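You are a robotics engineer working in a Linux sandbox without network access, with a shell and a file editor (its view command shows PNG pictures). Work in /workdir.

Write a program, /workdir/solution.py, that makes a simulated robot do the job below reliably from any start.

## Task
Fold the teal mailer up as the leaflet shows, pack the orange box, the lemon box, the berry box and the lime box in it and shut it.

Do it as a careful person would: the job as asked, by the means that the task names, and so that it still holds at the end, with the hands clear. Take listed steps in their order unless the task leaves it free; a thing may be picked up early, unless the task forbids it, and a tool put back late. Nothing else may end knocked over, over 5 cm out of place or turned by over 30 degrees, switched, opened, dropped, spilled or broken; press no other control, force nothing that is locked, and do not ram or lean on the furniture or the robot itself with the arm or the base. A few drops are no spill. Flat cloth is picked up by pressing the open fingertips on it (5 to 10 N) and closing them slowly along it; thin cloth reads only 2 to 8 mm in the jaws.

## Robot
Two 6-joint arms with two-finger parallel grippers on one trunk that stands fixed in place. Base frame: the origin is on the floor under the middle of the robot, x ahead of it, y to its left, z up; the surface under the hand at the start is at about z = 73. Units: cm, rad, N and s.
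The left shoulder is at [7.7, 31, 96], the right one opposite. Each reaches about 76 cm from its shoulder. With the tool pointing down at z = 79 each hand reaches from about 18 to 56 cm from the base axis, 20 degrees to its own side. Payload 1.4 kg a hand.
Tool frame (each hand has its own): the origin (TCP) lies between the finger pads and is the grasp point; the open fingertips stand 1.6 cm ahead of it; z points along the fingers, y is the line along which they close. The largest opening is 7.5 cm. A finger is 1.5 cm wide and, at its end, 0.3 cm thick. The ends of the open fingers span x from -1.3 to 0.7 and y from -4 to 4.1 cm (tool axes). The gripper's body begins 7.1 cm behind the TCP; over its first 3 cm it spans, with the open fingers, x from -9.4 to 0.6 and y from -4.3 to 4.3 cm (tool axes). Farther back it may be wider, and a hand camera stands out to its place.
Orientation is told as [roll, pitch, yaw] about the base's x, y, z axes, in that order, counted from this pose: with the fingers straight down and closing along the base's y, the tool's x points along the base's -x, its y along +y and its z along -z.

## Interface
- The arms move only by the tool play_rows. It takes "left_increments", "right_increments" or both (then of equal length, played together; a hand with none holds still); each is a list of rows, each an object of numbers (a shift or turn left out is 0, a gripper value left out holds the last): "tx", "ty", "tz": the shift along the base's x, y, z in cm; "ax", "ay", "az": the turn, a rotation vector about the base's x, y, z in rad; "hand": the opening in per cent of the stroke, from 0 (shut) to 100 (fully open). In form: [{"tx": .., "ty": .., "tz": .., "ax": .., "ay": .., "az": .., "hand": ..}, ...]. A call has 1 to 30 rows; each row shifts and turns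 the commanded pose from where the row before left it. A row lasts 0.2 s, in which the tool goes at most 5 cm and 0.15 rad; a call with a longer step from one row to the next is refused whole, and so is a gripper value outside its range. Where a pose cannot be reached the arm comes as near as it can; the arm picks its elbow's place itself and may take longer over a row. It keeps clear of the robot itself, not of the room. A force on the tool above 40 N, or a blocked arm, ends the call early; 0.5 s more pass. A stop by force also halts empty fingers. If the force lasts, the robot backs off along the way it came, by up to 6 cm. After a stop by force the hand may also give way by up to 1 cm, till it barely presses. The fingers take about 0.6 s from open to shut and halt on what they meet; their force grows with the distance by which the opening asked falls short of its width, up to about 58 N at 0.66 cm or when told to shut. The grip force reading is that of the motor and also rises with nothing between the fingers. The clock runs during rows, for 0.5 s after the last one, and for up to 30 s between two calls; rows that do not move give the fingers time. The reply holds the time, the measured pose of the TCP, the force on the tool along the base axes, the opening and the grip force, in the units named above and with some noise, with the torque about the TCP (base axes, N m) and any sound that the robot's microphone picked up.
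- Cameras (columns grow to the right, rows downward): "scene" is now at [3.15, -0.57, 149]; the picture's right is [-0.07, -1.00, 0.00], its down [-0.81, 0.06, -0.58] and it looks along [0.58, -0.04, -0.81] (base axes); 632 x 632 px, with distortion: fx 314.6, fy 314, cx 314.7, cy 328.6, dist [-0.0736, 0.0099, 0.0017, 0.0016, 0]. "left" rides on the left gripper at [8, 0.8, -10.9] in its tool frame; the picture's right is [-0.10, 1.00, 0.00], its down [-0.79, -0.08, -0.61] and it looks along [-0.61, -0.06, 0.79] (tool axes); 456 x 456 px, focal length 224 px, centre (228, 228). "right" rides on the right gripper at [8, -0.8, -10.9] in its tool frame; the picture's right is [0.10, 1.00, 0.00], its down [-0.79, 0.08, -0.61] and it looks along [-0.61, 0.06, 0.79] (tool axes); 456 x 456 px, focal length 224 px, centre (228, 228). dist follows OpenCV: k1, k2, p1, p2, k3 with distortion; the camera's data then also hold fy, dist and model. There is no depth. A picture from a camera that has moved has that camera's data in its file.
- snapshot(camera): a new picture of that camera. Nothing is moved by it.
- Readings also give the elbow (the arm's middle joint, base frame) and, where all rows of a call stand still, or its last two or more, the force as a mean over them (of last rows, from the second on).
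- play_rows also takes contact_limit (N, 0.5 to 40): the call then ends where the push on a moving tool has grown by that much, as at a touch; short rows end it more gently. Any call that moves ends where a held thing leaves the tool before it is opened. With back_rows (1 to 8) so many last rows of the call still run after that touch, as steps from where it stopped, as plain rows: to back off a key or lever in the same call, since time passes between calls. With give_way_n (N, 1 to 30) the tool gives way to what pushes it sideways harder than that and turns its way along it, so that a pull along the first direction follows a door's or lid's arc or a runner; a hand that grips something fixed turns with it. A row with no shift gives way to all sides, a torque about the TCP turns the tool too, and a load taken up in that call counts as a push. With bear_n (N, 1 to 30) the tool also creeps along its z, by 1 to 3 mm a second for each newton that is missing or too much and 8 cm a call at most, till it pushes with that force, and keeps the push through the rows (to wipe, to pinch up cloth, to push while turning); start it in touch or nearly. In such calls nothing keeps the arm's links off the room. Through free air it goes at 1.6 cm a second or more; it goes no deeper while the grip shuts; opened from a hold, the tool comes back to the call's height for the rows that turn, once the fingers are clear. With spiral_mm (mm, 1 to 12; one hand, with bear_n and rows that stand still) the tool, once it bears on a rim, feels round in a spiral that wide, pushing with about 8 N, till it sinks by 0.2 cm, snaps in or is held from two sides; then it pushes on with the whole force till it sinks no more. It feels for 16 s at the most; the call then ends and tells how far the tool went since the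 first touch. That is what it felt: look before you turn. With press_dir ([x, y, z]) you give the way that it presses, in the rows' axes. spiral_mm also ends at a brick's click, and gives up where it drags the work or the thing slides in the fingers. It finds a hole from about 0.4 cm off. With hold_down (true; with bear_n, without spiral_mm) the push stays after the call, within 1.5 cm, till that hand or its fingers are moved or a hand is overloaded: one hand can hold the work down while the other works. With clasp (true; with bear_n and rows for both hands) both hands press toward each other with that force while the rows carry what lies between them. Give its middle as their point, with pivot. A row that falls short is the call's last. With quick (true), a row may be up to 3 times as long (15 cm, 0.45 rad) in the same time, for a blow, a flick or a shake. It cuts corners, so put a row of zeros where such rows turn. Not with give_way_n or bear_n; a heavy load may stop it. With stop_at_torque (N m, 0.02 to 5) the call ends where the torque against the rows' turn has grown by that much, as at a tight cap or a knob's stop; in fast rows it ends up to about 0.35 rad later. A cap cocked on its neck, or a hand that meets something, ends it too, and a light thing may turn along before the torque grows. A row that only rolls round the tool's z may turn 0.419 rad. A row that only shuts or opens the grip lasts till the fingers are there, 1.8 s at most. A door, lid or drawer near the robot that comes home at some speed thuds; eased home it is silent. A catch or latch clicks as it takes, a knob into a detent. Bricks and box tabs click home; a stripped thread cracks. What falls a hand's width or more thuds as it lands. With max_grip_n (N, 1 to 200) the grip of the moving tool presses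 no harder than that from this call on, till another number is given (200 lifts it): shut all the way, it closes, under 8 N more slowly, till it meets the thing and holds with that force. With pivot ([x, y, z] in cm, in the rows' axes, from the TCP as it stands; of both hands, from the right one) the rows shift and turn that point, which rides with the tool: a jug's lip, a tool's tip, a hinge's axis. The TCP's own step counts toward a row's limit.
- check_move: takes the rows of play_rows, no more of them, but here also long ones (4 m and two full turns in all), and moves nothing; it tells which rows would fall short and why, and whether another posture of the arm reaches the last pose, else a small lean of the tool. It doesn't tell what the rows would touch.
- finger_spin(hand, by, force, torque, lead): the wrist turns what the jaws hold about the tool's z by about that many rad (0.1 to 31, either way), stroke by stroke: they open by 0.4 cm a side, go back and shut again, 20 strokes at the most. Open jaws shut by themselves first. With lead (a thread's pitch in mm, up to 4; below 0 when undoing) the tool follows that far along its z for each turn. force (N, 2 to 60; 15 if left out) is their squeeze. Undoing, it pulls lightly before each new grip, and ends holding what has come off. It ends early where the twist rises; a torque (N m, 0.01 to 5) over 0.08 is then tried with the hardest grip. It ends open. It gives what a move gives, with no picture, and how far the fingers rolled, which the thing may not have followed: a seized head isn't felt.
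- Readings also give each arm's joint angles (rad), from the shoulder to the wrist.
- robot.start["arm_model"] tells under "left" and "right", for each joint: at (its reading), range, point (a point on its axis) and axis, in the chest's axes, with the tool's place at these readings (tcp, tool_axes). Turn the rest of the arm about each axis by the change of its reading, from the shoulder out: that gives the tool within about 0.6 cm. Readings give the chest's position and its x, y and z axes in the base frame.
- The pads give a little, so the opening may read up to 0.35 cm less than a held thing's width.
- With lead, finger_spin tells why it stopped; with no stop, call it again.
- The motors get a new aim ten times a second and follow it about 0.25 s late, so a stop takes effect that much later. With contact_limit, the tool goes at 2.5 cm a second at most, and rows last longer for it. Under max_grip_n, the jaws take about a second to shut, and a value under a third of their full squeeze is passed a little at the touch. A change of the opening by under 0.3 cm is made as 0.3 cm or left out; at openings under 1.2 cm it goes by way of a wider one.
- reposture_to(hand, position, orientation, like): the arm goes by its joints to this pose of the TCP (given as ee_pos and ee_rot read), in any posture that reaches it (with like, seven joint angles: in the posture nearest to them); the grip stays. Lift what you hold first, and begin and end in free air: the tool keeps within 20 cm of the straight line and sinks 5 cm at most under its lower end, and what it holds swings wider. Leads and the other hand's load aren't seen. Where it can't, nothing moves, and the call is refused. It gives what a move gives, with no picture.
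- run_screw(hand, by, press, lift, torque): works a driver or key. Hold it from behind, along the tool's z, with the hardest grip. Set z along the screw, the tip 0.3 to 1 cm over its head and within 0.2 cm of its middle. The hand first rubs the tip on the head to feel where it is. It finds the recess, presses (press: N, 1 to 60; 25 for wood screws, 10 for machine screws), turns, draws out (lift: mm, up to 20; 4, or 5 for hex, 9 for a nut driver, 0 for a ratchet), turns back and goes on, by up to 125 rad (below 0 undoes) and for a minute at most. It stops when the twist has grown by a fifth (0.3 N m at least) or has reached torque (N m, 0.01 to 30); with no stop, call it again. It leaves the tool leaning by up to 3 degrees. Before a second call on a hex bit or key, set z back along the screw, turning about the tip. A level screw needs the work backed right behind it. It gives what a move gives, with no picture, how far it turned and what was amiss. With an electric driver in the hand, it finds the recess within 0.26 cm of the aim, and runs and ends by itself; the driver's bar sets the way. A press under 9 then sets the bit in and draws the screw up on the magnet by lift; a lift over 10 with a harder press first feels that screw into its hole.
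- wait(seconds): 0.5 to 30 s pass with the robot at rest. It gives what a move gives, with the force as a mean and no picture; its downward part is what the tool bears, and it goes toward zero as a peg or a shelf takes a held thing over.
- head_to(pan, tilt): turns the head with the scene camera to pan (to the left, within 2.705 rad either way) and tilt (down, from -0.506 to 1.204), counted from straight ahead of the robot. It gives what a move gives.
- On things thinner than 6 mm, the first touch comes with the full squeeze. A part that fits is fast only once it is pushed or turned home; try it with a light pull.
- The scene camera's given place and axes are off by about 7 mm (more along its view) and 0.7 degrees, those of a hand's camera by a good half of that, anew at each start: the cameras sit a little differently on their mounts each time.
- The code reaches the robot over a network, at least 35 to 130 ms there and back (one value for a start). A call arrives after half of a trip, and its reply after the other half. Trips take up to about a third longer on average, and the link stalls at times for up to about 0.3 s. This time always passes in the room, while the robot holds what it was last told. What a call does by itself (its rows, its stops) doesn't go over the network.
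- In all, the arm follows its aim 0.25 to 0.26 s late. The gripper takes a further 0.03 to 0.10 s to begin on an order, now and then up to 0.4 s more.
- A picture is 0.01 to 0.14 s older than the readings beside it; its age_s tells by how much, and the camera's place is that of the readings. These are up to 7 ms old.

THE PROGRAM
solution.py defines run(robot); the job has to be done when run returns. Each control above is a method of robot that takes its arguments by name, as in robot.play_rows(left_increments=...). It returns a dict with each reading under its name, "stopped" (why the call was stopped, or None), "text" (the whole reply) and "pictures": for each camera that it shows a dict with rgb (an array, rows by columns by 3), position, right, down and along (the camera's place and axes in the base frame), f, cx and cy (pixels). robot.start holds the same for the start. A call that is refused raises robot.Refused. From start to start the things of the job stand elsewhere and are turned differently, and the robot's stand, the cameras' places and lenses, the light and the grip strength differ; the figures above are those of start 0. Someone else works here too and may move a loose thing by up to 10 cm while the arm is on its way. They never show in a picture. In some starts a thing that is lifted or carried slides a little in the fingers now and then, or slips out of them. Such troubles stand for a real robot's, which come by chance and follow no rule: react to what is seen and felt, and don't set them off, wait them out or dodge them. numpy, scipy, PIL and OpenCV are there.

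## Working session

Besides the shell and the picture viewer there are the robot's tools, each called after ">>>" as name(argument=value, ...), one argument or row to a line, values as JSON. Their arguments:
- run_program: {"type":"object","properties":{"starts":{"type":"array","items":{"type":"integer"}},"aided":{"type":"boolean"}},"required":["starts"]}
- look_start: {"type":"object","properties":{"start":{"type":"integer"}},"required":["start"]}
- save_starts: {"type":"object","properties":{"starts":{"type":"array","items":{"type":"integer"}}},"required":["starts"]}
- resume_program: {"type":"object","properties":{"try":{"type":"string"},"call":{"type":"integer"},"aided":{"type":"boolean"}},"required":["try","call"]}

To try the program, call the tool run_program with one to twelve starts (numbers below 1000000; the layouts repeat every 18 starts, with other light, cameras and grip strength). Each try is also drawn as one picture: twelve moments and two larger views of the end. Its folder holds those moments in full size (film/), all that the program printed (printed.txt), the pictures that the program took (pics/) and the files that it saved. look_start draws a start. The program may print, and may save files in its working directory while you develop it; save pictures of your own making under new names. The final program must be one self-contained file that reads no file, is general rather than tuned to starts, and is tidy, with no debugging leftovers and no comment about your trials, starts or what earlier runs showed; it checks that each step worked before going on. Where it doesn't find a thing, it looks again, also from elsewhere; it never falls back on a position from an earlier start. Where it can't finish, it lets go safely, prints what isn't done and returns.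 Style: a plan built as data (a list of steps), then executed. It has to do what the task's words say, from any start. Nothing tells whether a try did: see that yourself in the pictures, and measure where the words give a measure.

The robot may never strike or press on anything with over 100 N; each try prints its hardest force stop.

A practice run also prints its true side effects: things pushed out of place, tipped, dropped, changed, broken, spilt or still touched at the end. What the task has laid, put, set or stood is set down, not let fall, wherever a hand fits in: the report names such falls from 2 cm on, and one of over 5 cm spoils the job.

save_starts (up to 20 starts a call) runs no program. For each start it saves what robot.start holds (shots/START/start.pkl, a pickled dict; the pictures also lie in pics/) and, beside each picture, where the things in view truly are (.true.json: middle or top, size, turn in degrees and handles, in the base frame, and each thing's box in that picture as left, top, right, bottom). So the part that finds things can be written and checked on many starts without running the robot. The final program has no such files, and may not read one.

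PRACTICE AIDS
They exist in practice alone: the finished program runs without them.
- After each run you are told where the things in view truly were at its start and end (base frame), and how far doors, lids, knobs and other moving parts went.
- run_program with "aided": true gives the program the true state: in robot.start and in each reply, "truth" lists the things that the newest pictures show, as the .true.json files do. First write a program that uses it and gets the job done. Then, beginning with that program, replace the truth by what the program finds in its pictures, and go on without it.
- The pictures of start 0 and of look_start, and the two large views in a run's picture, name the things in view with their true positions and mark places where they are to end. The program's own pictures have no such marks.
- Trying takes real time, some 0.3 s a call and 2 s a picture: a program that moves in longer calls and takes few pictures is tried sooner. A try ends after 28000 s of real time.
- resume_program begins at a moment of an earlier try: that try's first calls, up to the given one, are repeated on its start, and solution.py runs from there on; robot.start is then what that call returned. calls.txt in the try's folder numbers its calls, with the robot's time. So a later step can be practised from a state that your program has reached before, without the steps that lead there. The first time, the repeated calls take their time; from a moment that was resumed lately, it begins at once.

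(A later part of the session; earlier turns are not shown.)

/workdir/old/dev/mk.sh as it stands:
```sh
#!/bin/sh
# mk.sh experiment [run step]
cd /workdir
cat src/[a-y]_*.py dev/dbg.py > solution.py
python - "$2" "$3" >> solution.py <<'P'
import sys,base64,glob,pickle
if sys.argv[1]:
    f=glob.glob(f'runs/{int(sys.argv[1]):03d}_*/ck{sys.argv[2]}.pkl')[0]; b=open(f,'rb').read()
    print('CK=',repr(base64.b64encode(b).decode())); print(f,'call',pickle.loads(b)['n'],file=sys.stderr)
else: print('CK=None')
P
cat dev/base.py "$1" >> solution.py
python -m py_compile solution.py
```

```bash
cd /workdir; cat src/b_vision.py src/b_wstate.py src/d_cal.py src/d_watch.py
```

```text
# ---------------------------------------------------------------- pictures

class View:
    """A picture, with its camera's place and the colour measures that the searches use."""

    def __init__(self, camera, picture):
        self.camera, self.joints, self.rgb = camera, None, picture["rgb"]
        self.position = np.array(picture["position"], float)
        axes = np.array([picture["right"], picture["down"], picture["along"]], float).T
        self.axes = Rotation.from_matrix(axes).as_matrix()
        self.told = (self.position, self.axes)
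        self.focal = np.array([picture["f"], picture.get("fy", picture["f"])], float)
        self.centre = np.array([picture["cx"], picture["cy"]], float)
        self.dist = np.array(picture.get("dist", np.zeros(5)), float)
        self.smooth = cv2.GaussianBlur(self.rgb.astype(np.float32), (0, 0), 0.7)
        red, green, blue = np.moveaxis(self.smooth + 4, 2, 0)
        self.cyan = np.minimum(np.log(green / red), np.log(blue / red))
        self.yellow = np.minimum(np.log(green / blue), np.log(red / blue))
        self.contrast = blue - red

    def ride_on(self, arm):
        """Keep the camera's place in the tool's frame, with the angles that the joints had."""
        tcp, tool = arm.chain.pose(arm.joints)
        self.told = ((self.position - tcp) @ tool, tool.T @ self.axes)
        self.joints = arm.joints - BACKLASH * arm.lead / FRICTION

    def project(self, points):
        local = (np.asarray(points, float) - self.position) @ self.axes
        depth = np.maximum(local[..., 2], 1e-3)
        x, y = np.clip(local[..., 0] / depth, -1.5, 1.5), np.clip(local[..., 1] / depth, -1.5, 1.5)
        k1, k2, p1, p2, k3 = self.dist
        r2 = x * x + y * y
        gain = 1 + r2 * (k1 + r2 * (k2 + r2 * k3))
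        bent = np.stack([x * gain + 2 * p1 * x * y + p2 * (r2 + 2 * x * x),
                         y * gain + p1 * (r2 + 2 * y * y) + 2 * p2 * x * y], -1)
        return bent * self.focal + self.centre

    def sample(self, image, pixels, outside=0.0):
        return map_coordinates(image, [pixels[..., 1], pixels[..., 0]], order=1, cval=outside)

    def from_above(self, image, xs, ys, z):
        """The image as it would look on the level plane z, rows along xs and columns along ys."""
        grid = np.stack(np.broadcast_arrays(xs[:, None], ys[None, :], z), -1)
        pixels = self.project(grid).astype(np.float32)
        return cv2.remap(image, pixels[..., 0], pixels[..., 1], cv2.INTER_LINEAR)

    def cover(self, mailer):
        """The pixels that a mailer would take up."""
        mask = np.zeros(self.cyan.shape, np.uint8)
        for outline in mailer.outlines().values():
            if ((outline - self.position) @ self.axes[:, 2]).min() > 1:
                cv2.fillPoly(mask, [np.round(self.project(outline) * 16).astype(np.int32)], 1, shift=4)
        return mask


TEAL, WOOD = 0.33, 0.28         # least cyan of the mailer, least yellow of the table


def find_blank(view):
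    """The flat blank's rough place in a scene picture, and the share of it that shows as teal."""
    cell, reach = 0.5, 26
    xs, ys = np.arange(-10, 95, cell), np.arange(-60, 60, cell)
    teal = view.from_above((view.cyan > TEAL).astype(np.float32), xs, ys, TABLE_Z)
    wood = view.from_above((view.yellow > WOOD).astype(np.float32), xs, ys, TABLE_Z)
    size = int(2 * reach / cell) + 1
    best = (-np.inf, None)
    for yaw in range(-180, 180, 4):
        shape = np.zeros((size, size), np.uint8)
        for outline in Mailer({"x": reach, "y": reach, "yaw": yaw}).outlines().values():
            cv2.fillPoly(shape, [np.round(outline[:, 1::-1] / cell).astype(np.int32)], 1)
        rim = cv2.dilate(shape, np.ones((9, 9))) - shape
        score = (cv2.matchTemplate(teal - wood, shape.astype(np.float32), cv2.TM_CCORR)
                 - cv2.matchTemplate(teal, rim.astype(np.float32), cv2.TM_CCORR)) / shape.sum()
        i, j = np.unravel_index(score.argmax(), score.shape)
        if score[i, j] > best[0]:
            best = (score[i, j], Mailer({"x": xs[i] + reach, "y": ys[j] + reach, "yaw": float(yaw)}))
    return best[1], best[0]


def _edge_points(spacing=0.45):
    """For each panel, points along its outline and the outward direction there."""
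    result = {}
    for name, (_, _, _, outline) in PANELS.items():
        points, outward = [], []
        for a, b in zip(outline, np.roll(outline, -1, 0)):
            length = np.linalg.norm(b - a)
            if length > 0.9:
                for t in np.linspace(0.35 / length, 1 - 0.35 / length, int(length / spacing)):
                    points.append(a + t * (b - a))
                    outward.append(np.cross(b - a, UP) / length)
        result[name] = (np.array(points), np.array(outward))
    return result


EDGES = _edge_points()


class Edges:
    """Points of the mailer's outline, each matched to a place in one picture."""

    def __init__(self, view, mailer, reach):
        self.view = view
        frames, cover = mailer.frames(), view.cover(mailer)
        self.matches = {}
        steps = np.arange(-reach - 2.5, reach + 2.6, 0.5)
        for name, (flat, outward) in EDGES.items():
            rot, shift = frames[name]
            points = flat @ rot.T + shift
            pixels = view.project(points)
            along = view.project(points + 0.05 * np.cross(UP, outward) @ rot.T) - pixels
            normal = unit(along[:, ::-1] * [1, -1] + 1e-9)
            normal *= np.sign(((view.project(points + 0.05 * outward @ rot.T) - pixels) * normal).sum(1))[:, None]
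            face = np.sign(((view.project(points + 0.05 * rot[:, 2]) - pixels) * normal).sum(1))
            flat = flat + face[:, None] * UP * CARD / 2
            pixels = view.project(flat @ rot.T + shift)
            free = sum(view.sample(cover, pixels + k * normal, 1) for k in (2.5, 4.0)) == 0
            line = pixels[:, None] + steps[:, None] * normal[:, None]
            cyan, yellow, contrast = (view.sample(image, line) for image in (view.cyan, view.yellow, view.contrast))
            drop = contrast[:, 4:-6] - contrast[:, 6:-4]
            peak = (drop >= contrast[:, 3:-7] - contrast[:, 5:-5]) & (drop > contrast[:, 5:-5] - contrast[:, 7:-3])
            found = peak & (cyan[:, :-10] > TEAL) & (yellow[:, 10:] > WOOD) & (drop > 0.2 * (contrast[:, :-10] - contrast[:, 10:]))
            pick = np.where(found, np.abs(steps[5:-5]), np.inf).argmin(1)
            keep = free & found.any(1) & ((points - view.position) @ view.axes[:, 2] > 3)
            if keep.any():
                window = np.take_along_axis(contrast, pick[:, None] + np.arange(1, 10), 1)
                weight = np.maximum(-np.diff(window, axis=1), 0) ** 2 + 1e-9
                offset = steps[pick + 5] + weight @ np.arange(-1.75, 1.8, 0.5) / weight.sum(1)
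                self.matches[name] = (flat[keep], (pixels + offset[:, None] * normal)[keep], normal[keep])

    def misses(self, frames):
        """Distances (px) of the matched places from the outline."""
        if not self.matches:
            return np.zeros(0)
        points = np.vstack([flat @ frames[name][0].T + frames[name][1] for name, (flat, _, _) in self.matches.items()])
        pixels, normals = (np.vstack([match[k] for match in self.matches.values()]) for k in (1, 2))
        return ((self.view.project(points) - pixels) * normals).sum(1)


def soften(misses, scale):
    """Residuals whose squares sum to a Cauchy loss."""
    return np.sign(misses) * np.sqrt(np.log1p((misses / scale) ** 2))


def fit_outline(views, unpack, x, spreads, reaches, extra=lambda x: []):
    """Fit parameters x (about zero, with these spreads) to the mailer's outline in the pictures.

    unpack(x) places the views' cameras and returns the mailer for each view. Gives x and each view's misses.
    """
    def misses(x):
        mailers = unpack(x)
        frames = {id(mailer): mailer.frames() for mailer in set(mailers)}
        return [e.misses(frames[id(mailer)]) for e, mailer in zip(edges, mailers)]

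    def residuals(x):
        return np.concatenate([0.6 * soften(miss, max(0.6, reach / 5)) for miss in misses(x)] + [x / spreads, extra(x)])

    for reach in reaches:
        edges = [Edges(view, mailer, reach) for view, mailer in zip(views, unpack(x))]
        x = least_squares(residuals, x, x_scale=spreads, max_nfev=6).x
    return x, misses(x)


# ---------------------------------------------------------------- the mailer's state from pictures

def _borders(spacing=0.7):
    """Points along all cut edges and creases: panel's number, flat place, direction, and whether on the panel's crease."""
    def on_crease(point, name):
        _, hinge, axis, outline = PANELS[name]
        return np.linalg.norm(np.cross(point - hinge, axis)) < 0.01 and cv2.pointPolygonTest(
            np.float32(outline[:, :2]), tuple(point[:2]), True) > -0.02

    rows = []
    for number, (name, (parent, _, _, outline)) in enumerate(PANELS.items()):
        for a, b in zip(outline, np.roll(outline, -1, 0)):
            count = int(np.linalg.norm(b - a) / spacing + 0.3)
            for point in a + np.outer((np.arange(count) + 0.5) / max(count, 1), b - a):
                if not any(on_crease(point, child) for child in PANELS if PANELS[child][0] == name):
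                    rows.append((number, point, (b - a) / count, bool(parent) and on_crease(point, name)))
    return map(np.array, zip(*rows))


def _panel_map(cell=0.05):
    """The number of the panel at each place of the flat blank."""
    numbers = np.full((int(50 / cell),) * 2, -1, np.int16)
    for number, (*_, outline) in enumerate(PANELS.values()):
        cv2.fillPoly(numbers, [np.round((outline[:, 1::-1] + 25) / cell).astype(np.int32)], number)
    return lambda places: numbers[tuple(np.clip((np.moveaxis(places, -1, 0) + 25) / cell + 0.5, 0, len(numbers) - 1).astype(int))]


OWNER, BORDER, ALONG, IS_CREASE = _borders()
PANEL_AT = _panel_map()
CORNERS = np.vstack([outline for *_, outline in PANELS.values()])
CORNER_OWNER = np.repeat(np.arange(len(PANELS)), [len(outline) for *_, outline in PANELS.values()])
CORNER_SPLITS = np.flatnonzero(np.diff(CORNER_OWNER)) + 1


def crowding(pixels, normals, lengths, weights):
    """For each piece of border, how many pieces lie on the same line of the picture there."""
    shown = np.flatnonzero(weights)
    pairs = shown[cKDTree(pixels[shown]).query_pairs(6, output_type="ndarray")]
    own, other = np.vstack([pairs, pairs[:, ::-1]]).T
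    (dx, dy), (nx, ny) = (pixels[other] - pixels[own]).T, normals[own].T
    shared = np.clip((lengths[own] + lengths[other]) / 2 - np.abs(dx * ny - dy * nx), 0, np.minimum(lengths[own], lengths[other]))
    close = np.clip(1.3 - np.abs(dx * nx + dy * ny) / 2.2, 0, 1) * (normals[own] * normals[other]).sum(1) ** 2
    return 1 + np.bincount(own, weights[other] * close * shared, len(pixels)) / lengths


class Evidence:
    """What one picture tells about the mailer: where it is teal, and where the teal ends or changes its shade."""

    def __init__(self, view):
        self.view = view
        core, near = np.uint8(view.cyan > TEAL), np.ones((5, 5))
        low, high = cv2.erode(view.contrast, near), cv2.dilate(view.contrast, near)
        teal = np.where(cv2.erode(core, near), 1, cv2.dilate(core, near) * (view.contrast - low) / (high - low + 1e-3))
        light = view.smooth.max(2)
        hand = (light < 0.5 * np.median(light[view.yellow > WOOD])) & (view.cyan < 0.15)
        known = 1 - cv2.dilate(cv2.morphologyEx(np.float32(hand), cv2.MORPH_OPEN, near), near)
        self.area = np.float32(known * (2 * teal - 1))
        inside = cv2.erode(np.float32(core), np.ones((3, 3)))
        shade = np.log(cv2.GaussianBlur(view.smooth[..., 1:].mean(2), (0, 0), 0.6) + 4)
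        slopes = [gain * cv2.Sobel(image, cv2.CV_32F, *axis, ksize=1) / 2
                  for image, gain in ((cv2.GaussianBlur(np.float32(teal), (0, 0), 0.7), 2.5 * known), (shade, 20 * inside)) for axis in ((1, 0), (0, 1))]
        self.slopes, self.known = np.dstack(slopes), known

    def score(self, corners, points, along, weights, rots, shifts, flat, nudge):
        view, mask = self.view, np.zeros(self.area.shape, np.uint8)
        for outline in np.split(np.round((view.project(corners) + nudge) * 16).astype(np.int32), CORNER_SPLITS):
            cv2.fillPoly(mask, [outline], 1, shift=4)
        eye = np.einsum("kij,ki->kj", rots, view.position - shifts)[:, None]
        crossing = (flat[..., 2] * eye[..., 2] < 0) & (np.abs(flat[..., 2]) > 0.1)
        panel, index = np.nonzero(crossing)
        near, far = flat[crossing], eye[panel, 0]
        hits = near[:, :2] + (near[:, 2] / (near[:, 2] - far[:, 2]))[:, None] * (far - near)[:, :2]
        weights = weights.copy()
        weights[index[PANEL_AT(hits) == panel]] = 0
        pixels = view.project(points)
        across = (view.project(points + along) - pixels)[:, ::-1] * [1, -1]
        length = np.linalg.norm(across, axis=1) + 1e-6
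        place = np.float32(pixels + nudge)[None]
        slopes, known = (cv2.remap(image, place, None, cv2.INTER_LINEAR)[0] for image in (self.slopes, self.known))
        steep = np.abs((slopes.reshape(-1, 2, 2) * across[:, None]).sum(2)).max(1) / length
        area = cv2.mean(self.area, mask)[0] * cv2.countNonZero(mask)
        weights /= crowding(pixels, across / length[:, None], length, weights)
        return 0.3 * area + (weights * length * (steep / (0.6 + steep) * 1.6 - 0.35 * known)).sum()


def likeness(evidence, mailer, nudges):
    """How well the pictures, each shifted by some pixels, show a mailer in this state."""
    rots, shifts = map(np.array, zip(*mailer.frames().values()))
    points = np.einsum("nij,nj->ni", rots[OWNER], BORDER) + shifts[OWNER]
    along = np.einsum("nij,nj->ni", rots[OWNER], ALONG)
    corners = np.einsum("nij,nj->ni", rots[CORNER_OWNER], CORNERS) + shifts[CORNER_OWNER]
    bends = np.abs([mailer.values.get(name, 0) for name in PANELS])
    weights = np.where(IS_CREASE, np.clip(bends[OWNER] / 30 - 0.5, 0, 1), 1.0)
    flat = (points - shifts[:, None]) @ rots
    sunk = np.maximum(TABLE_Z - corners[:, 2], 0).sum()
    return sum(e.score(corners, points, along, weights, rots, shifts, flat, nudge) for e, nudge in zip(evidence, nudges)) - 20 * sunk


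def climb(score, x, lines):
    """Move x to the best of each line's offsets in turn; gives x and its score."""
    best = score(x)
    for offsets in lines:
        scores = [score(x + offset) for offset in offsets]
        if max(scores) > best:
            x, best = x + offsets[np.argmax(scores)], max(scores)
    return x, best


def fit_mailer(views, before, expected, fixed):
    """The mailer's state in the pictures; the values named in `expected` have been worked on and may be anything."""
    evidence, guess, before = [Evidence(view) for view in views], before.but(expected | fixed), before.but(fixed)
    keys = [*PLACE, *list(PANELS)[1:]]
    axis = {key: row * (key not in fixed) for key, row in zip(keys + [0, 1, 2, 3], np.eye(len(keys) + 4))}
    spreads = np.array([10, 10, 30] + [12 if key in expected else 5 for key in keys[3:]] + [1.5] * 4)

    def score(x):
        mailer, nudges = guess.moved(keys, x), [np.zeros(2), *x[-4:].reshape(2, 2)]
        if any(mailer[key] > (112 if key == "tuck" else 94) for key in keys[3:]):
            return -np.inf
        return likeness(evidence, mailer, nudges) - 3 * np.log1p((x / spreads) ** 2).sum() - (x[-4:] ** 2).sum()

    def lines(directions, step, count):
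        return [np.outer(step * np.r_[-count:0, 1:count + 1], direction) for direction in directions if direction.any()]

    places = [0.15 * axis["x"], 0.15 * axis["y"], 0.6 * axis["yaw"]]
    creases = {key: axis[key] + axis.get(key.replace("inner", "rim"), 0) * key.endswith("inner") for key in keys[3:] if "rim" not in key}
    creases = {key: direction / (2.5 if key in ("back", "lid") or "inner" in key else 1) for key, direction in creases.items()}
    counter = [axis[a] - axis[b] for a, b in (("back", "lid"), ("lid", "tuck"), ("left outer", "left rim"), ("right outer", "right rim"))]
    worked = [direction for key, direction in creases.items() if key in expected]
    starts = [np.zeros(len(axis)), np.array([before[key] - guess[key] for key in keys] + [0] * 4)][:1 + bool(expected)]
    rough = lines(places, 10, 7) + lines(places, 3, 3) + lines(worked, 6, 20) + lines(places, 1.5, 2) + lines(worked, 2.5, 3)
    x, _ = max((climb(score, x, rough) for x in starts), key=lambda fit: fit[1])
    fine = [*places, *(0.4 * axis[k] for k in range(4))]
    for step, count in ((4, 6), (2, 2), (0.8, 2)):
        x, _ = climb(score, x, lines(fine, step / 3, 2) + lines([*creases.values(), *counter], step, count))
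    return guess.moved(keys, climb(score, x, lines(fine, 0.15, 2))[0])


FINGERTIPS = np.array([[0.5, -4.03, 1.6], [0.5, 4.03, 1.6]])      # open, tool frame


def fingertip_misses(views):
    """Where the open fingertips show in one hand's pictures, as a function of its camera's mount error."""
    view = copy.copy(views[0])
    bright = np.max([other.smooth.max(2) for other in views], 0)
    position, axes = view.position, view.axes = view.told
    found = []
    for tip in FINGERTIPS:
        column, row = view.project(tip).astype(int)
        patch = cv2.resize(bright[row - 20:row + 40, column - 30:column + 30], None, fx=4, fy=4)
        dark = np.percentile(patch, 3)
        mask = patch < dark + 0.4 * (np.percentile(patch[:120], 50) - dark)
        _, labels, stats, _ = cv2.connectedComponentsWithStats(mask.astype(np.uint8))
        rows, columns = np.nonzero(labels == 1 + stats[1:, cv2.CC_STAT_AREA].argmax())
        top = np.array([columns[rows < rows.min() + 8].mean(), rows.min()])
        found.append((top + 0.5) / 4 - 0.5 + [column - 30, row - 20])

    def misses(mount):
        view.position, view.axes = position + mount[:3], turn(mount[3:]) @ axes
        return (view.project(FINGERTIPS) - found).ravel()

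    return misses


def calibrate(rig, sightings):
    """Fit the arms' and cameras' errors to pictures of the flat blank; gives the blank's last place.

    Each sighting is a list of the blank's rough place and the views of it there.
    """
    arms, views = list(rig.arms.values()), [view for _, *views in sightings for view in views]
    tips = [fingertip_misses([view for view in views if view.camera == arm.side]) for arm in arms]
    per_arm = np.r_[[0.02] * 6, 0.8, 0.5, 0.4, 0.012, 0.012, [0.3] * 3, [0.006] * 3]
    spreads = np.r_[[0.6] * 3, [0.01] * 3, per_arm, per_arm, [3.0, 3.0, 5.0] * len(sightings)]

    def unpack(x):
        rig.errors = x[:40]
        for arm, errors in zip(arms, x[6:40].reshape(2, -1)):
            arm.true, arm.mount = arm.chain.adjusted(errors[:6], errors[6:9], errors[9:11]), errors[11:]
        for view in views:
            rig.place_camera(view)
        return [moved for (mailer, *seen), shift in zip(sightings, x[40:].reshape(-1, 3))
                for moved in [mailer.moved(PLACE, shift)] * len(seen)]

    def fingertips(_):
        return np.concatenate([4 * soften(misses(arm.mount), 1.5) for arm, misses in zip(arms, tips)])

    reaches = [8, 4, 2.5, 2] if rig.errors.any() else [24, 14, 8, 4, 2.5, 2]
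    x, misses = fit_outline(views, unpack, np.r_[rig.errors, np.zeros(len(spreads) - 40)], spreads, reaches, fingertips)
    return unpack(x)[-1], misses


# ---------------------------------------------------------------- keeping track of things

CENTRE = np.array([0.0, 6.0, 0.15])     # middle of the flat blank's upper face
SURVEY = [((0, 0, 17), (-90, 0, 0, 0)), ((10, 0, 12), (30, 20, 0, 0)), ((6, -2, 11), (-120, 0, 25, 180))]
FREE_GRIP = 30


class Watcher:
    """Knows where the mailer, the boxes and the table are, and where the hands wait."""

    def __init__(self, robot):
        self.rig = Rig(robot)
        self.mailer = self.table = self.scene = None
        self.boxes, self.sightings, self.touching, self.latched = {}, [], set(), set()

    def wait_at(self, poses):
        poses = {side: [pose] for side, pose in poses.items() if self.rig.arms[side].goal.rows_to(pose, 1) > 1
                 or self.rig.arms[side].opening < STROKE - 0.5}
        if poses:
            self.rig.move_both(poses, max_grip_n=FREE_GRIP)

    def rest(self, *sides):
        """Take hands out of the scene camera's view of the table."""
        self.wait_at({side: Pose([27, -41 * SIDES[side], 99], tool_axes(-135 * SIDES[side]), opening=STROKE, pace=None)
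                      for side in sides})

    def lookout(self, side):
        """The pose from which a hand's camera sees the mailer end on."""
        return Stance(self.table.places["upright"], side, -15, 35).at([20, -3, 16], opening=STROKE, pace=None)

    def look_out(self, *sides):
        self.wait_at({side: self.lookout(side) for side in sides})

    def survey(self):
        """Look at the flat blank from all round, and calibrate the arms and cameras on it."""
        rig = self.rig
        rig.take(rig.robot.head_to(pan=0, tilt=1.0))
        self.rest(*SIDES)
        self.scene = rig.look("scene")
        self.mailer, share = find_blank(self.scene)
        if share < 0.5:
            raise Trouble("the flat mailer does not show")
        x, y, _ = self.mailer.place(CENTRE)
        middle, views = Mailer({"x": np.clip(x - 6, 35, 41), "y": np.clip(y, -8, 8), "yaw": -90}), [self.scene]
        for side, arm in rig.arms.items():
            poses = [Stance(middle, side, *stance).at(point, opening=STROKE, pace=None) for point, stance in SURVEY]
            for pose in poses + ([self.lookout(side)] if self.table else []):
                if arm.solve(pose) is not None:
                    rig.move(side, pose)
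                    views.append(rig.look(side))
            self.rest(side)
        self.confirm()
        self.mailer, _ = calibrate(rig, self.sightings + [[self.mailer, *views]])
        self.sightings.append([self.mailer, *views])
        self.boxes = find_boxes(self.scene)
        self.table = self.table or Table(self.scene, self.mailer, self.boxes)

    def confirm(self):
        """Make sure that the mailer still lies where it was last seen."""
        teal = cv2.erode(np.uint8(self.scene.cyan > TEAL), np.ones((3, 3))) & self.scene.cover(self.mailer)
        if (teal & (self.rig.look("scene").yellow > WOOD)).sum() > 0.02 * teal.sum():
            raise Trouble("the mailer has moved")

    def see(self, expected):
        """Find the mailer anew, knowing which creases have been worked on and what they should have come to."""
        self.look_out(*SIDES)
        views = [self.rig.look(camera) for camera in ("scene", *SIDES)]
        fixed = [f"{side} {part}" for side in self.latched for part in ("outer", "rim", "inner", "front ear", "back ear")]
        fixed += ["front", "back"] * (len(self.latched) == 2)
        self.scene, self.mailer = views[0], fit_mailer(views, self.mailer, expected, dict.fromkeys(fixed, 90.0))
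        self.latched = {side for side in SIDES if self.mailer[f"{side} outer"] > 76
                        and self.mailer[f"{side} rim"] + self.mailer[f"{side} inner"] > 150}
```

```bash
cd /workdir; cat src/b_xboxes.py src/f_pack.py; cat dev/mk.sh; ls dev; cat dev/harness.py 2>/dev/null | head -120
```

```text
# ---------------------------------------------------------------- the boxes and the table

BOX = np.array([8.2, 3.15, 1.8])
LABEL = np.array([7.3, 2.4])
BOXES = ("orange", "lemon", "berry", "lime")
COLOURS = {"wood": (0, 0), "white": (-0.12, 0.46), "teal": (-0.7, 0.45),       # log of red and blue to green, less the wood's
           "orange": (0.42, -0.5), "lemon": (0.03, -0.7), "berry": (0.42, 0.7), "lime": (-0.42, -0.35)}

Box = namedtuple("Box", "bottom axes")          # middle of the underside; x along its length


def colour_maps(view):
    """For each known colour, how likely each pixel is to show it."""
    logs = np.log(view.smooth + 4)
    chroma = logs[..., ::2] - logs[..., 1:2]
    chroma -= np.median(chroma[(view.yellow > WOOD) & (view.smooth.max(2) < 250)], 0)
    distances = np.array([((chroma - np.float32(colour)) ** 2).sum(2) for colour in COLOURS.values()])
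    weights = np.exp((distances.min(0) - distances) / 0.06)
    return dict(zip(COLOURS, weights / weights.sum(0)))


def rectangle(size, z, count=12):
    """Points along a level rectangle's border."""
    t = np.linspace(-0.5, 0.5, count)
    ends = np.full(count, 0.5)
    points = np.vstack([np.c_[t, ends], np.c_[t, -ends], np.c_[ends, t][1::2], np.c_[-ends, t][1::2]])
    return np.c_[points * size, np.full(len(points), z)]


def box_score(view, maps, name, box, blur):
    """How well a picture shows the box's label and colour at this place: about 1 for a clear view."""
    def share(colour, points):
        return view.sample(maps[colour], view.project(points @ box.axes.T + box.bottom)).mean()

    eye = (view.position - box.bottom) @ box.axes
    label = share("white", rectangle(LABEL - blur, BOX[2])) - share("white", rectangle(LABEL + blur, BOX[2]))
    walls = np.vstack([rectangle(BOX[:2], z) for z in (0.3, 0.9, 1.5)])
    facing = ((np.abs(walls[:, :2]) > BOX[:2] / 2 - 0.01) & (np.sign(walls[:, :2]) * eye[:2] > BOX[:2] / 2)).any(1)
    painted = np.vstack([walls[facing], rectangle((LABEL + BOX[:2]) / 2, BOX[2])])
    return (label + share(name, painted) - share(name, rectangle(BOX[:2] + 3.5, BOX[2] / 2))) / 1.5


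def fit_box(view, maps, name, placed, spans):
    """The best of the boxes placed(x) for parameters x within their spans, and its score."""
    x, pixel = np.zeros(len(spans)), np.linalg.norm(placed(np.zeros(len(spans))).bottom - view.position) / view.focal[0]
    for zoom in (1, 0.5, 0.2, 0.08):
        for k, span in enumerate(spans):
            tries = x + np.outer(np.linspace(-zoom, zoom, 9), span * np.eye(len(spans))[k])
            scores = [box_score(view, maps, name, placed(t), max(0.8 * zoom, 2 * pixel, 0.25)) for t in tries]
            x = tries[np.argmax(scores)]
    return placed(x), max(scores)


def fit_lying(view, maps, name, box, reach):
    return fit_box(view, maps, name, lambda x: Box(box.bottom + box.axes @ [x[1], x[0], 0], about(UP, x[2]) @ box.axes),
                   [reach, reach, 10])


def find_boxes(view):
    """The boxes that a picture shows lying on the table."""
    maps, cell = colour_maps(view), 0.35
    xs, ys = np.arange(15, 85, cell), np.arange(-62, 62, cell)
    flat = {colour: view.from_above(maps[colour], xs, ys, TABLE_Z + BOX[2]) for colour in ("white", *BOXES)}
    grid = np.stack(np.meshgrid(*[np.arange(-20, 21) * cell] * 2, indexing="ij"), -1)
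    best = {name: (0.0, None) for name in BOXES}
    for yaw in range(0, 180, 10):
        beyond = (np.abs(grid @ about(UP, yaw)[:2, :2]) - LABEL / 2).max(2)
        inside, rim, around = (np.float32(zone / zone.sum()) for zone in (
            beyond < -0.1, (beyond > 0) & (beyond < 0.9), (beyond > 1.8) & (beyond < 2.8)))
        label = np.maximum(cv2.filter2D(flat["white"], -1, inside - rim), 0.05)
        for name in BOXES:
            score = label * cv2.filter2D(flat[name], -1, rim - around)
            i, j = np.unravel_index(score.argmax(), score.shape)
            if score[i, j] > best[name][0]:
                best[name] = (score[i, j], Box(np.array([xs[i], ys[j], TABLE_Z]), about(UP, yaw)))
    fits = {name: fit_lying(view, maps, name, box, 0.6) for name, (_, box) in best.items() if box}
    return {name: box for name, (box, score) in fits.items() if score > BOX_SHOWS and not any(
        better > score and np.linalg.norm(other.bottom - box.bottom) < 2.5 for other, better in fits.values())}


BOX_SHOWS = 0.3
HULL = np.array([(x, side * y, -z) for x, y, z in ((9.8, 2, 12.5), (0.5, 6, 8), (-9.4, 4.5, 8), (-4.4, 4, 17), (-4.4, 4, 23))
                 for side in (-1, 1)])          # outer points of a hand, from its fingertip


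class Table:
    """A map of the free table top round the blank, and the places chosen on it to work at."""

    CELL = 0.5
    XS, YS = np.arange(10, 90, CELL), np.arange(-60, 60, CELL)

    def __init__(self, view, mailer, boxes):
        wood = view.from_above(np.float32(view.yellow > WOOD), self.XS, self.YS, TABLE_Z) > 0.5
        light = view.from_above(view.smooth[..., 1], self.XS, self.YS, TABLE_Z)
        seam = cv2.morphologyEx(light, cv2.MORPH_CLOSE, np.ones((1, 7))) > 1.3 * light
        seam = cv2.morphologyEx(np.uint8(seam), cv2.MORPH_OPEN, np.ones((9, 1)))
        things = self.cover([*mailer.outlines().values(), *map(footprint, boxes.values())], 1.5)
        top = cv2.morphologyEx(np.uint8(wood & (seam == 0) | things), cv2.MORPH_OPEN, np.ones((3, 3)))
        _, parts = cv2.connectedComponents(top, connectivity=4)
        self.top = parts == np.bincount(parts[things]).argmax()
        bare = self.top & ~things
        front = np.percentile(self.XS[bare[:, np.abs(self.YS) < 25].argmax(0)], 25)
        band = (self.XS > front + 3) & (self.XS < front + 30)
        left = np.median(self.YS[::-1][self.top[band, ::-1].argmax(1)])
        self.top &= (self.XS[:, None] >= front) & (self.YS <= left)
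        y = np.clip(left - 37, -5, 2)
        ahead = self.top[self.XS > front + 15][:, np.abs(self.YS - y) < 9]
        back = front + 15 + self.CELL * np.percentile(ahead.argmin(0), 20)
        first = np.clip(min(back - 25.5, max(35.5, front + 12.5)), 31, 43)
        self.edges = (front, back, left)
        self.places = {name: Mailer({"x": x, "y": y, "yaw": -90.0})
                       for name, x in (("first", first), ("flat", min(first, 35.5)), ("upright", 41.5))}

    def has_room(self, pose):
        """Whether a hand in this pose keeps away from what stands behind and beside the free top."""
        points, (_, back, left) = pose.tip + HULL @ pose.axes.T, self.edges
        x, y, _ = points[points[:, 2] < TABLE_Z + 19].T
        free = self.top[tuple(np.minimum(np.searchsorted(cells, at), len(cells) - 1) for cells, at in ((self.XS, x), (self.YS, y)))]
        return bool(((left - 82 < y) & (y < left + 10) & (free | (x < back - 1) | (y > left - 3))).all())

    def cover(self, polygons, margin):
        """The cells within a margin of these polygons."""
        mask = np.zeros((len(self.XS), len(self.YS)), np.uint8)
        for polygon in polygons:
            cells = (np.asarray(polygon)[:, :2] - [self.XS[0], self.YS[0]]) / self.CELL
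            cv2.fillPoly(mask, [np.round(cells[:, ::-1]).astype(np.int32)], 1)
        return cv2.distanceTransform(1 - mask, cv2.DIST_L2, 3) * self.CELL <= margin


def footprint(box, margin=(0, 0)):
    corners = np.array([[1, 1, 0], [1, -1, 0], [-1, -1, 0], [-1, 1, 0]]) * np.r_[BOX[:2] / 2 + margin, 0]
    return corners @ box.axes.T + box.bottom


# ---------------------------------------------------------------- packing

PITCH = 37          # of a hand that sets a box into the mailer
CARRY = 2.8         # height at which a box travels over the table
HOVER = 6           # height from which a hand comes down on a box


class Grip(namedtuple("Grip", "side pitch twist")):
    """A way to take a box; jaws that are twisted against it turn it as they shut."""

    def on(self, box):
        return box_grip(box.bottom, box.axes @ about(UP, self.twist), self.pitch)


def area(mailer, us, vs):
    return mailer.place([(us[0], vs[0], 0), (us[1], vs[0], 0), (us[1], vs[1], 0), (us[0], vs[1], 0)])


class Packer(Folder):
    """Moves the boxes: out of the way while the mailer is folded, then into it."""

    def __init__(self, robot):
        super().__init__(robot)
        self.packed, self.carrying = {}, None

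    def busy_cells(self):
        """The part of the table that the mailer and the hands working on it still need."""
        first, flat, upright = self.table.places.values()
        mailer, polygons = self.mailer, [area(upright, (-25.5, 25.5), (-5, 6)), area(upright, (-19, 19), (-11, 11))]
        if mailer["right outer"] > 45:
            return self.table.cover([area(mailer, (-15, 15), (-20, 10))], 0)
        if mailer["back"] < 45:
            polygons += [area(place, (-21, 21), (-11, 25)) for place in (first, flat)] + [area(flat, (0, 25.5), (8, 26))]
        way = [mailer]
        while mailer["back"] < 45 and offset(way[-1], first) > 0.1:
            goal = next_stop(way[-1], first)
            steps = [goal["x"] - way[-1]["x"], goal["y"] - way[-1]["y"], goal["yaw"] - way[-1]["yaw"]]
            way += [way[-1].moved(PLACE, np.multiply(steps, share)) for share in (0.25, 0.5, 0.75, 1)]
        return self.table.cover(polygons, 0) | self.table.cover([o for stop in way for o in stop.outlines().values()], 2)

    def allows(self, grip, box):
        pose = grip.on(box)
        return self.table.has_room(pose) and self.rig.arms[grip.side].reaches([pose, pose.shifted(HOVER * UP)])

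    def grips(self, box, pitches=(PITCH,), twists=(0,)):
        """The grips by which a box can be taken, best first."""
        sides = sorted(SIDES, key=lambda side: SIDES[side] * box.bottom[1])
        grips = (Grip(side, pitch, twist + half) for side, twist, pitch, half in itertools.product(sides, twists, pitches, (0, 180)))
        return (grip for grip in grips if self.allows(grip, box))

    def in_the_way(self):
        busy = self.busy_cells()
        return [name for name, box in self.boxes.items() if name not in self.packed and (
            (self.table.cover([footprint(box)], 0) & busy).any() or self.latched and not any(self.grips(box)))]

    def parking(self):
        """A box that is in the way, a grip on it, and a free spot from which it can be packed later."""
        for name in self.in_the_way():
            found = self.parking_for(name)
            if found:
                return name, *found
        raise Trouble("there is no room for the boxes")

    def parking_for(self, name):
        box, middle = self.boxes[name], self.table.places["upright"]["y"]
        others = [footprint(other, (1, 2.5)) for key, other in self.boxes.items() if key != name and key not in self.packed]
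        free = self.table.top & ~self.busy_cells() & ~self.table.cover(others, 0)
        spots = [Box(np.array([x, middle + sign * u, TABLE_Z]), about(UP, 180))
                 for x in np.arange(38, 60, 1.0) for u in np.arange(22, 37, 1.0) for sign in (-1, 1)]
        spots = [spot for spot in spots if free[self.table.cover([footprint(spot, (0.5, 0.5))], 0)].all()]
        spots.sort(key=lambda spot: spot.bottom[0] + abs(spot.bottom[1]) - 40 * (spot.bottom[1] * box.bottom[1] > 0))
        grips = list(itertools.islice(self.grips(box, (PITCH, 24, 12, 44, 0, -22), (0, 15, -15, 30, -30)), 6))
        for spot in spots[:150]:
            for grip, half in itertools.product(grips, (0, 180)):
                if self.allows(grip._replace(twist=half), spot) and any(self.grips(spot)):
                    return grip, grip._replace(twist=half).on(spot)
        return None

    def find_boxes(self):
        """Find the boxes on the table; for those that do not show, look with the hands' cameras too."""
        self.rest(*SIDES)
        self.boxes = find_boxes(self.rig.look("scene"))
        for (x, y), side in itertools.product(((34, 26), (44, 12), (30, 38)), SIDES):
            if all(name in self.boxes or name in self.packed for name in BOXES):
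                return
            self.rig.move(side, Pose([x, -y * SIDES[side], 98], tool_axes(180, 15), pace=None))
            self.boxes = find_boxes(self.rig.look("scene")) | find_boxes(self.rig.look(side)) | self.boxes
            self.rest(side)

    def take(self, name, grip):
        """Look at a box from close by, grip it and lift it."""
        rig, side, box = self.rig, grip.side, self.boxes[name]
        rig.move(side, self.lookout(side), grip.on(box).shifted(HOVER * UP, opening=STROKE, pace=None))
        view = rig.look(side)
        box, score = fit_lying(view, colour_maps(view), name, box, 1.6)
        if score < BOX_SHOWS:
            raise Trouble(f"the {name} box is not where it was")
        pose = grip.on(box)
        rig.move(side, pose.shifted(2.5 * UP, opening=5.6 + abs(wrap(grip.twist, 180)) / 17))
        rig.settle(side)
        rig.move(side, pose.shifted(0, pace=1.0))
        rig.settle(side)
        rig.move(side, *[pose.shifted(0, opening=0)] * 8, max_grip_n=15)
        if abs(rig.arms[side].opening - BOX[1] + 0.1) > 0.4:
            raise Trouble(f"the {name} box is not in the jaws")
        self.carrying = side
        rig.move(side, pose.shifted(CARRY * UP), holding=True)

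    def release(self, side, pose, opening, *way):
        self.rig.move(side, *[pose.shifted(0, opening=opening)] * 3, *way)
        self.carrying = None

    def park(self):
        """Move one of the boxes that are in the way."""
        name, grip, put = self.parking()
        rig, side = self.rig, grip.side
        self.take(name, grip)
        rig.move(side, *level_way(rig.arms[side], put.shifted(CARRY * UP)), holding=True)
        rig.settle(side)
        rig.move(side, put.shifted(0, -UP, pace=0.6), holding=True)
        self.release(side, put, 5, put.shifted(HOVER * UP))

    def berth(self):
        """For the next box: its place along the mailer, the place where it comes down, its tilt and its drop."""
        taken = sorted(self.packed.values())
        if len(taken) < 2:
            sign = 1 if taken and taken[0] < 0 else -1
            return 5.35 * sign, 4.6 * sign, 13 * sign, 0
        low, high = max(zip(taken, taken[1:]), key=lambda pair: pair[1] - pair[0])
        if len(taken) == 2:
            return low + BOX[1] + 0.05, low + BOX[1] + 1.2, 0, 1.0
        return (low + high) / 2, (low + high) / 2, 0, 1.0

    def pack(self, name):
        rig, mailer = self.rig, self.mailer
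        side, pitch, _ = grip = next(self.grips(self.boxes[name]))
        self.take(name, grip)
        u, entry, tilt, drop = self.berth()
        axes = mailer.axes @ about([0, 1, 0], -tilt) @ about(UP, -90)
        edge = np.sign(tilt) * BOX[1] / 2

        def over(u, v, height, pace=2.0):
            return box_grip(mailer.place([u - edge, v + 0.3, CARD + height]) + edge * axes[:, 1], axes, pitch).shifted(0, pace=pace)

        arm, sign = rig.arms[side], SIDES[side]
        rig.move(side, *level_way(arm, over(19 * sign, -1.5, CARRY)), over(14 * sign, -1.5, 6.2),
                 over(entry, -1, 6.2, 3), holding=True)
        rig.look(side)
        rig.move(side, over(entry, 0, 5.5), over(entry, 0, 2.3), holding=True)
        rig.settle(side)
        rig.move(side, over(entry, 0, 1, 0.5), over(u, 0, 1, 0.4), holding=True)
        rig.settle(side)
        rig.move(side, over(u, 0, drop, 0.4), holding=True)
        self.release(side, over(u, 0, drop), 3.7, over(u - tilt / 28, 0, drop + 2.5, 1), over(u - tilt / 28, -2, drop + 7))
        self.packed[name] = u
        rig.look(side)


def offset(mailer, place):
    """How far a mailer is from a place, counting three degrees as a centimetre."""
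    return max(abs(mailer["x"] - place["x"]), abs(mailer["y"] - place["y"]), abs(wrap(mailer["yaw"] - place["yaw"])) / 3)


def level_way(arm, last):
    """Poses on to one at about the same height, turning the way round that the arm's joints allow."""
    first, start, end = arm.goal, arm.wanted, arm.reach(last)
    poses = [arm.pose_at(start + share * (end - start)) for share in np.linspace(0, 1, 7)[1:]]
    for pose, share in zip(poses, np.linspace(0, 1, 7)[1:]):
        heading = [np.degrees(np.arctan2(p.axes[1, 1], p.axes[0, 1])) for p in (first, pose, last)]
        ends = [Pose(p.tip, about(UP, heading[1] - yaw) @ p.axes) for p, yaw in ((first, heading[0]), (last, heading[2]))]
        level = ends[0].toward(ends[1], share)
        pose.tip, pose.axes, pose.pace = level.tip, level.axes, 3.0
    return poses
#!/bin/sh
# mk.sh CHEAT STOP [run_dir_prefix step] ; extra code in dev/extra.py if EXTRA is set
cd /workdir
cat src/[a-y]_*.py dev/rec.py dev/harness.py > solution.py
[ -n "$EXTRA" ] && cat $EXTRA >> solution.py
python3 - "$@" >> solution.py <<'P'
import sys,base64,glob,pickle,zlib
a=sys.argv; print('CHEAT=',a[1]); print('STOP=',a[2])
if len(a)>3:
    f=glob.glob(f'runs/{a[3]}/ck{a[4]}.pkl')[0]; b=open(f,'rb').read()
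    print('CK=',repr(base64.b64encode(b).decode())); print(f,'call',pickle.loads(zlib.decompress(b))['n'],file=sys.stderr)
else: print('CK=None')
P
python3 -m py_compile solution.py
an2.py
base.py
cal0.py
crop.py
dbg.py
dims.py
dry.py
e1.py
e2.py
e3.py
e4.py
e5.py
e6.py
e7.py
ed.py
film.py
fit0.py
geo.py
harness.py
job.py
k.py
lab.py
layouts.py
lib0.py
mk.sh
off.py
park.py
peek.py
rec.py
show.py
sum.py
t_find.py
util.py
x1.py
x10.py
x2.py
x3.py
x4.py
x5.py
x6.py
x7.py
x8.py
x9.py


import sys
GAUGE=[0,np.zeros(3),np.zeros(3)]
def gauged(t):
    t={k:v for k,v in t.items() if k!='tilt'}; p=about(UP,GAUGE[0])@(np.array([t['x'],t['y'],0])-GAUGE[1])+GAUGE[2]
    return Mailer(t|dict(x=p[0],y=p[1],yaw=t['yaw']+GAUGE[0]))
_calibrate=calibrate
def calibrate(rig,sightings):
    m,mi=_calibrate(rig,sightings)
    if TRUTH:
        GAUGE[:]=wrap(m['yaw']-TRUTH['yaw']),np.array([TRUTH['x'],TRUTH['y'],0]),np.array([m['x'],m['y'],0])
    say('cal',[(len(k),round(float(np.median(abs(k))),2)) if len(k) else 0 for k in mi],np.round(GAUGE[0],1),(GAUGE[2]-GAUGE[1]).round(1))
    return m,mi
def say(*a):
    with open('log.txt','a') as f: print(*a,file=f)
_fit=globals().get('fit_mailer'); LAST={}
def fit_mailer(views,mailer,expected,fixed):
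    with open('see.pkl','ab') as f: pickle.dump(dict(n=ROBOT[0].n,tag=TAG[0],before=mailer.values,expected=expected,fixed=fixed,truth=gauged(TRUTH).values if TRUTH else None),f)
    m=gauged(TRUTH) if CHEAT else _fit(views,mailer,expected,fixed)
    ch={k:v for k,v in m.values.items() if abs(v-LAST.get(k,0))>(0.3 if k in 'xy' else 1.5) or k in expected}; LAST.update(m.values)
    s=' '.join(f'{ab(k)}={x:.{1 if k in "xy" else 0}f}' for k,x in ch.items())
    if TRUTH and not CHEAT:
        FRESH={k for f in SEEN[-3:] for k in f}
        t=gauged(TRUTH); s+=' ERR '+' '.join(f'{ab(k)}{wrap(m[k]-x):+.{1 if k in ("x","y","yaw") else 0}f}' for k,x in t.values.items() if k in FRESH and k not in fixed and abs(wrap(m[k]-x))>(0.25 if k in 'xy' else 1 if k=='yaw' else 4))
    say('     ->',s); return m
def flat(o):
    if type(o).__name__ in('Job','Rig','Arm','Chain','Mailer','Pose','Table'): return ('@',type(o).__name__,{k:flat(v) if k!='sightings' else [0]*len(v) for k,v in o.__dict__.items() if k not in('robot','reply','scene')})
    if type(o).__name__=='Box': return ('#',*o)
    if isinstance(o,dict): return {k:flat(v) for k,v in o.items()}
    if isinstance(o,list): return [flat(v) for v in o]
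    return o
def unflat(o):
    if isinstance(o,tuple) and o and isinstance(o[0],str) and o[0]=='#': return Box(*o[1:])
    if isinstance(o,tuple) and len(o)==3 and isinstance(o[0],str) and o[0]=='@':
        x=object.__new__(globals()[o[1]]); x.__dict__.update({k:unflat(v) for k,v in o[2].items()}); return x
    if isinstance(o,dict): return {k:unflat(v) for k,v in o.items()}
    if isinstance(o,list): return [unflat(v) for v in o]
    return o
ROBOT=[None]; SUM=[]
def _wrap(name):
    f=getattr(Job,name)
    def g(job,*a):
        TAG[0]=' '.join([name,*[x for x in a if isinstance(x,str)]]); SUM.append(TAG[0])
        say(f"[c{ROBOT[0].n} t{job.rig.reply['time_s']:.0f}]",TAG[0])
        try: return f(job,*a)
        except Exception as e:
            t=ROBOT[0].last['text'] if hasattr(ROBOT[0],'last') else ''; i=t.find('out of reach')
            say('     !!',f'c{ROBOT[0].n}',str(e)[:60],t[i:i+200].split('\n')[0] if i>=0 else ''); raise
    g.__name__=name; return g
_move=Rig.move
def move(rig,side,*poses,**o):
    _move(rig,side,*poses,**o)
    if TAG[0].startswith('lift_edge') and len(poses)>2:
        a=rig.arms[side]; t=truth_of(rig.reply); k=TAG[0][10:]
        with open('log.txt','a') as f: print('  o%.2f z%.2f a%.0f'%(a.opening,a.pose.tip[2]-a.goal.tip[2],t.get(k,np.nan)),end='',file=f)
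Rig.move=move
_done={}
def _patch(step):
    act,*a=step.action
    return step._replace(action=(_done.setdefault(act.__name__,_wrap(act.__name__)),*a),needs=tuple(map(_patch,step.needs)))
def run(robot):
    import zlib,collections
    ck=pickle.loads(zlib.decompress(base64.b64decode(CK))) if CK else None
    robot=ROBOT[0]=Counting(robot,ck['n'] if ck else 0); first=0
    if ck:
        job=unflat(ck['job']); job.rig.robot=robot; job.rig.reply=robot.start; first=ck['k']; GAUGE[:]=ck['gauge']; TRUTH.update(ck['truth']); BOXT.update(ck['boxt']); job.scene=job.rig.look('scene')
    else: job=Job(robot)
    t0=time.process_time()
    for k,step in list(enumerate(PLAN))[first:STOP]:
        open(f'ck{k}.pkl','wb').write(zlib.compress(pickle.dumps(dict(n=robot.n,k=k,job=flat(job),gauge=GAUGE,truth=TRUTH,boxt=BOXT))))
        say(f'== {k} c{robot.n}')
        try: carry_out(job,_patch(step))
        except (Trouble,robot.Refused) as e:
            print('FAILED',k,e); say('FAILED',k,e); break
    else:
        k=len(PLAN[:STOP]); open(f'ck{k}.pkl','wb').write(zlib.compress(pickle.dumps(dict(n=robot.n,k=k,job=flat(job),gauge=GAUGE,truth=TRUTH,boxt=BOXT)))); print('DONE',k)
    job.rest(*SIDES)
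    print('c',robot.n,'cpu %.0f'%(time.process_time()-t0),{k:n for k,n in collections.Counter(SUM).items() if n>1})
```

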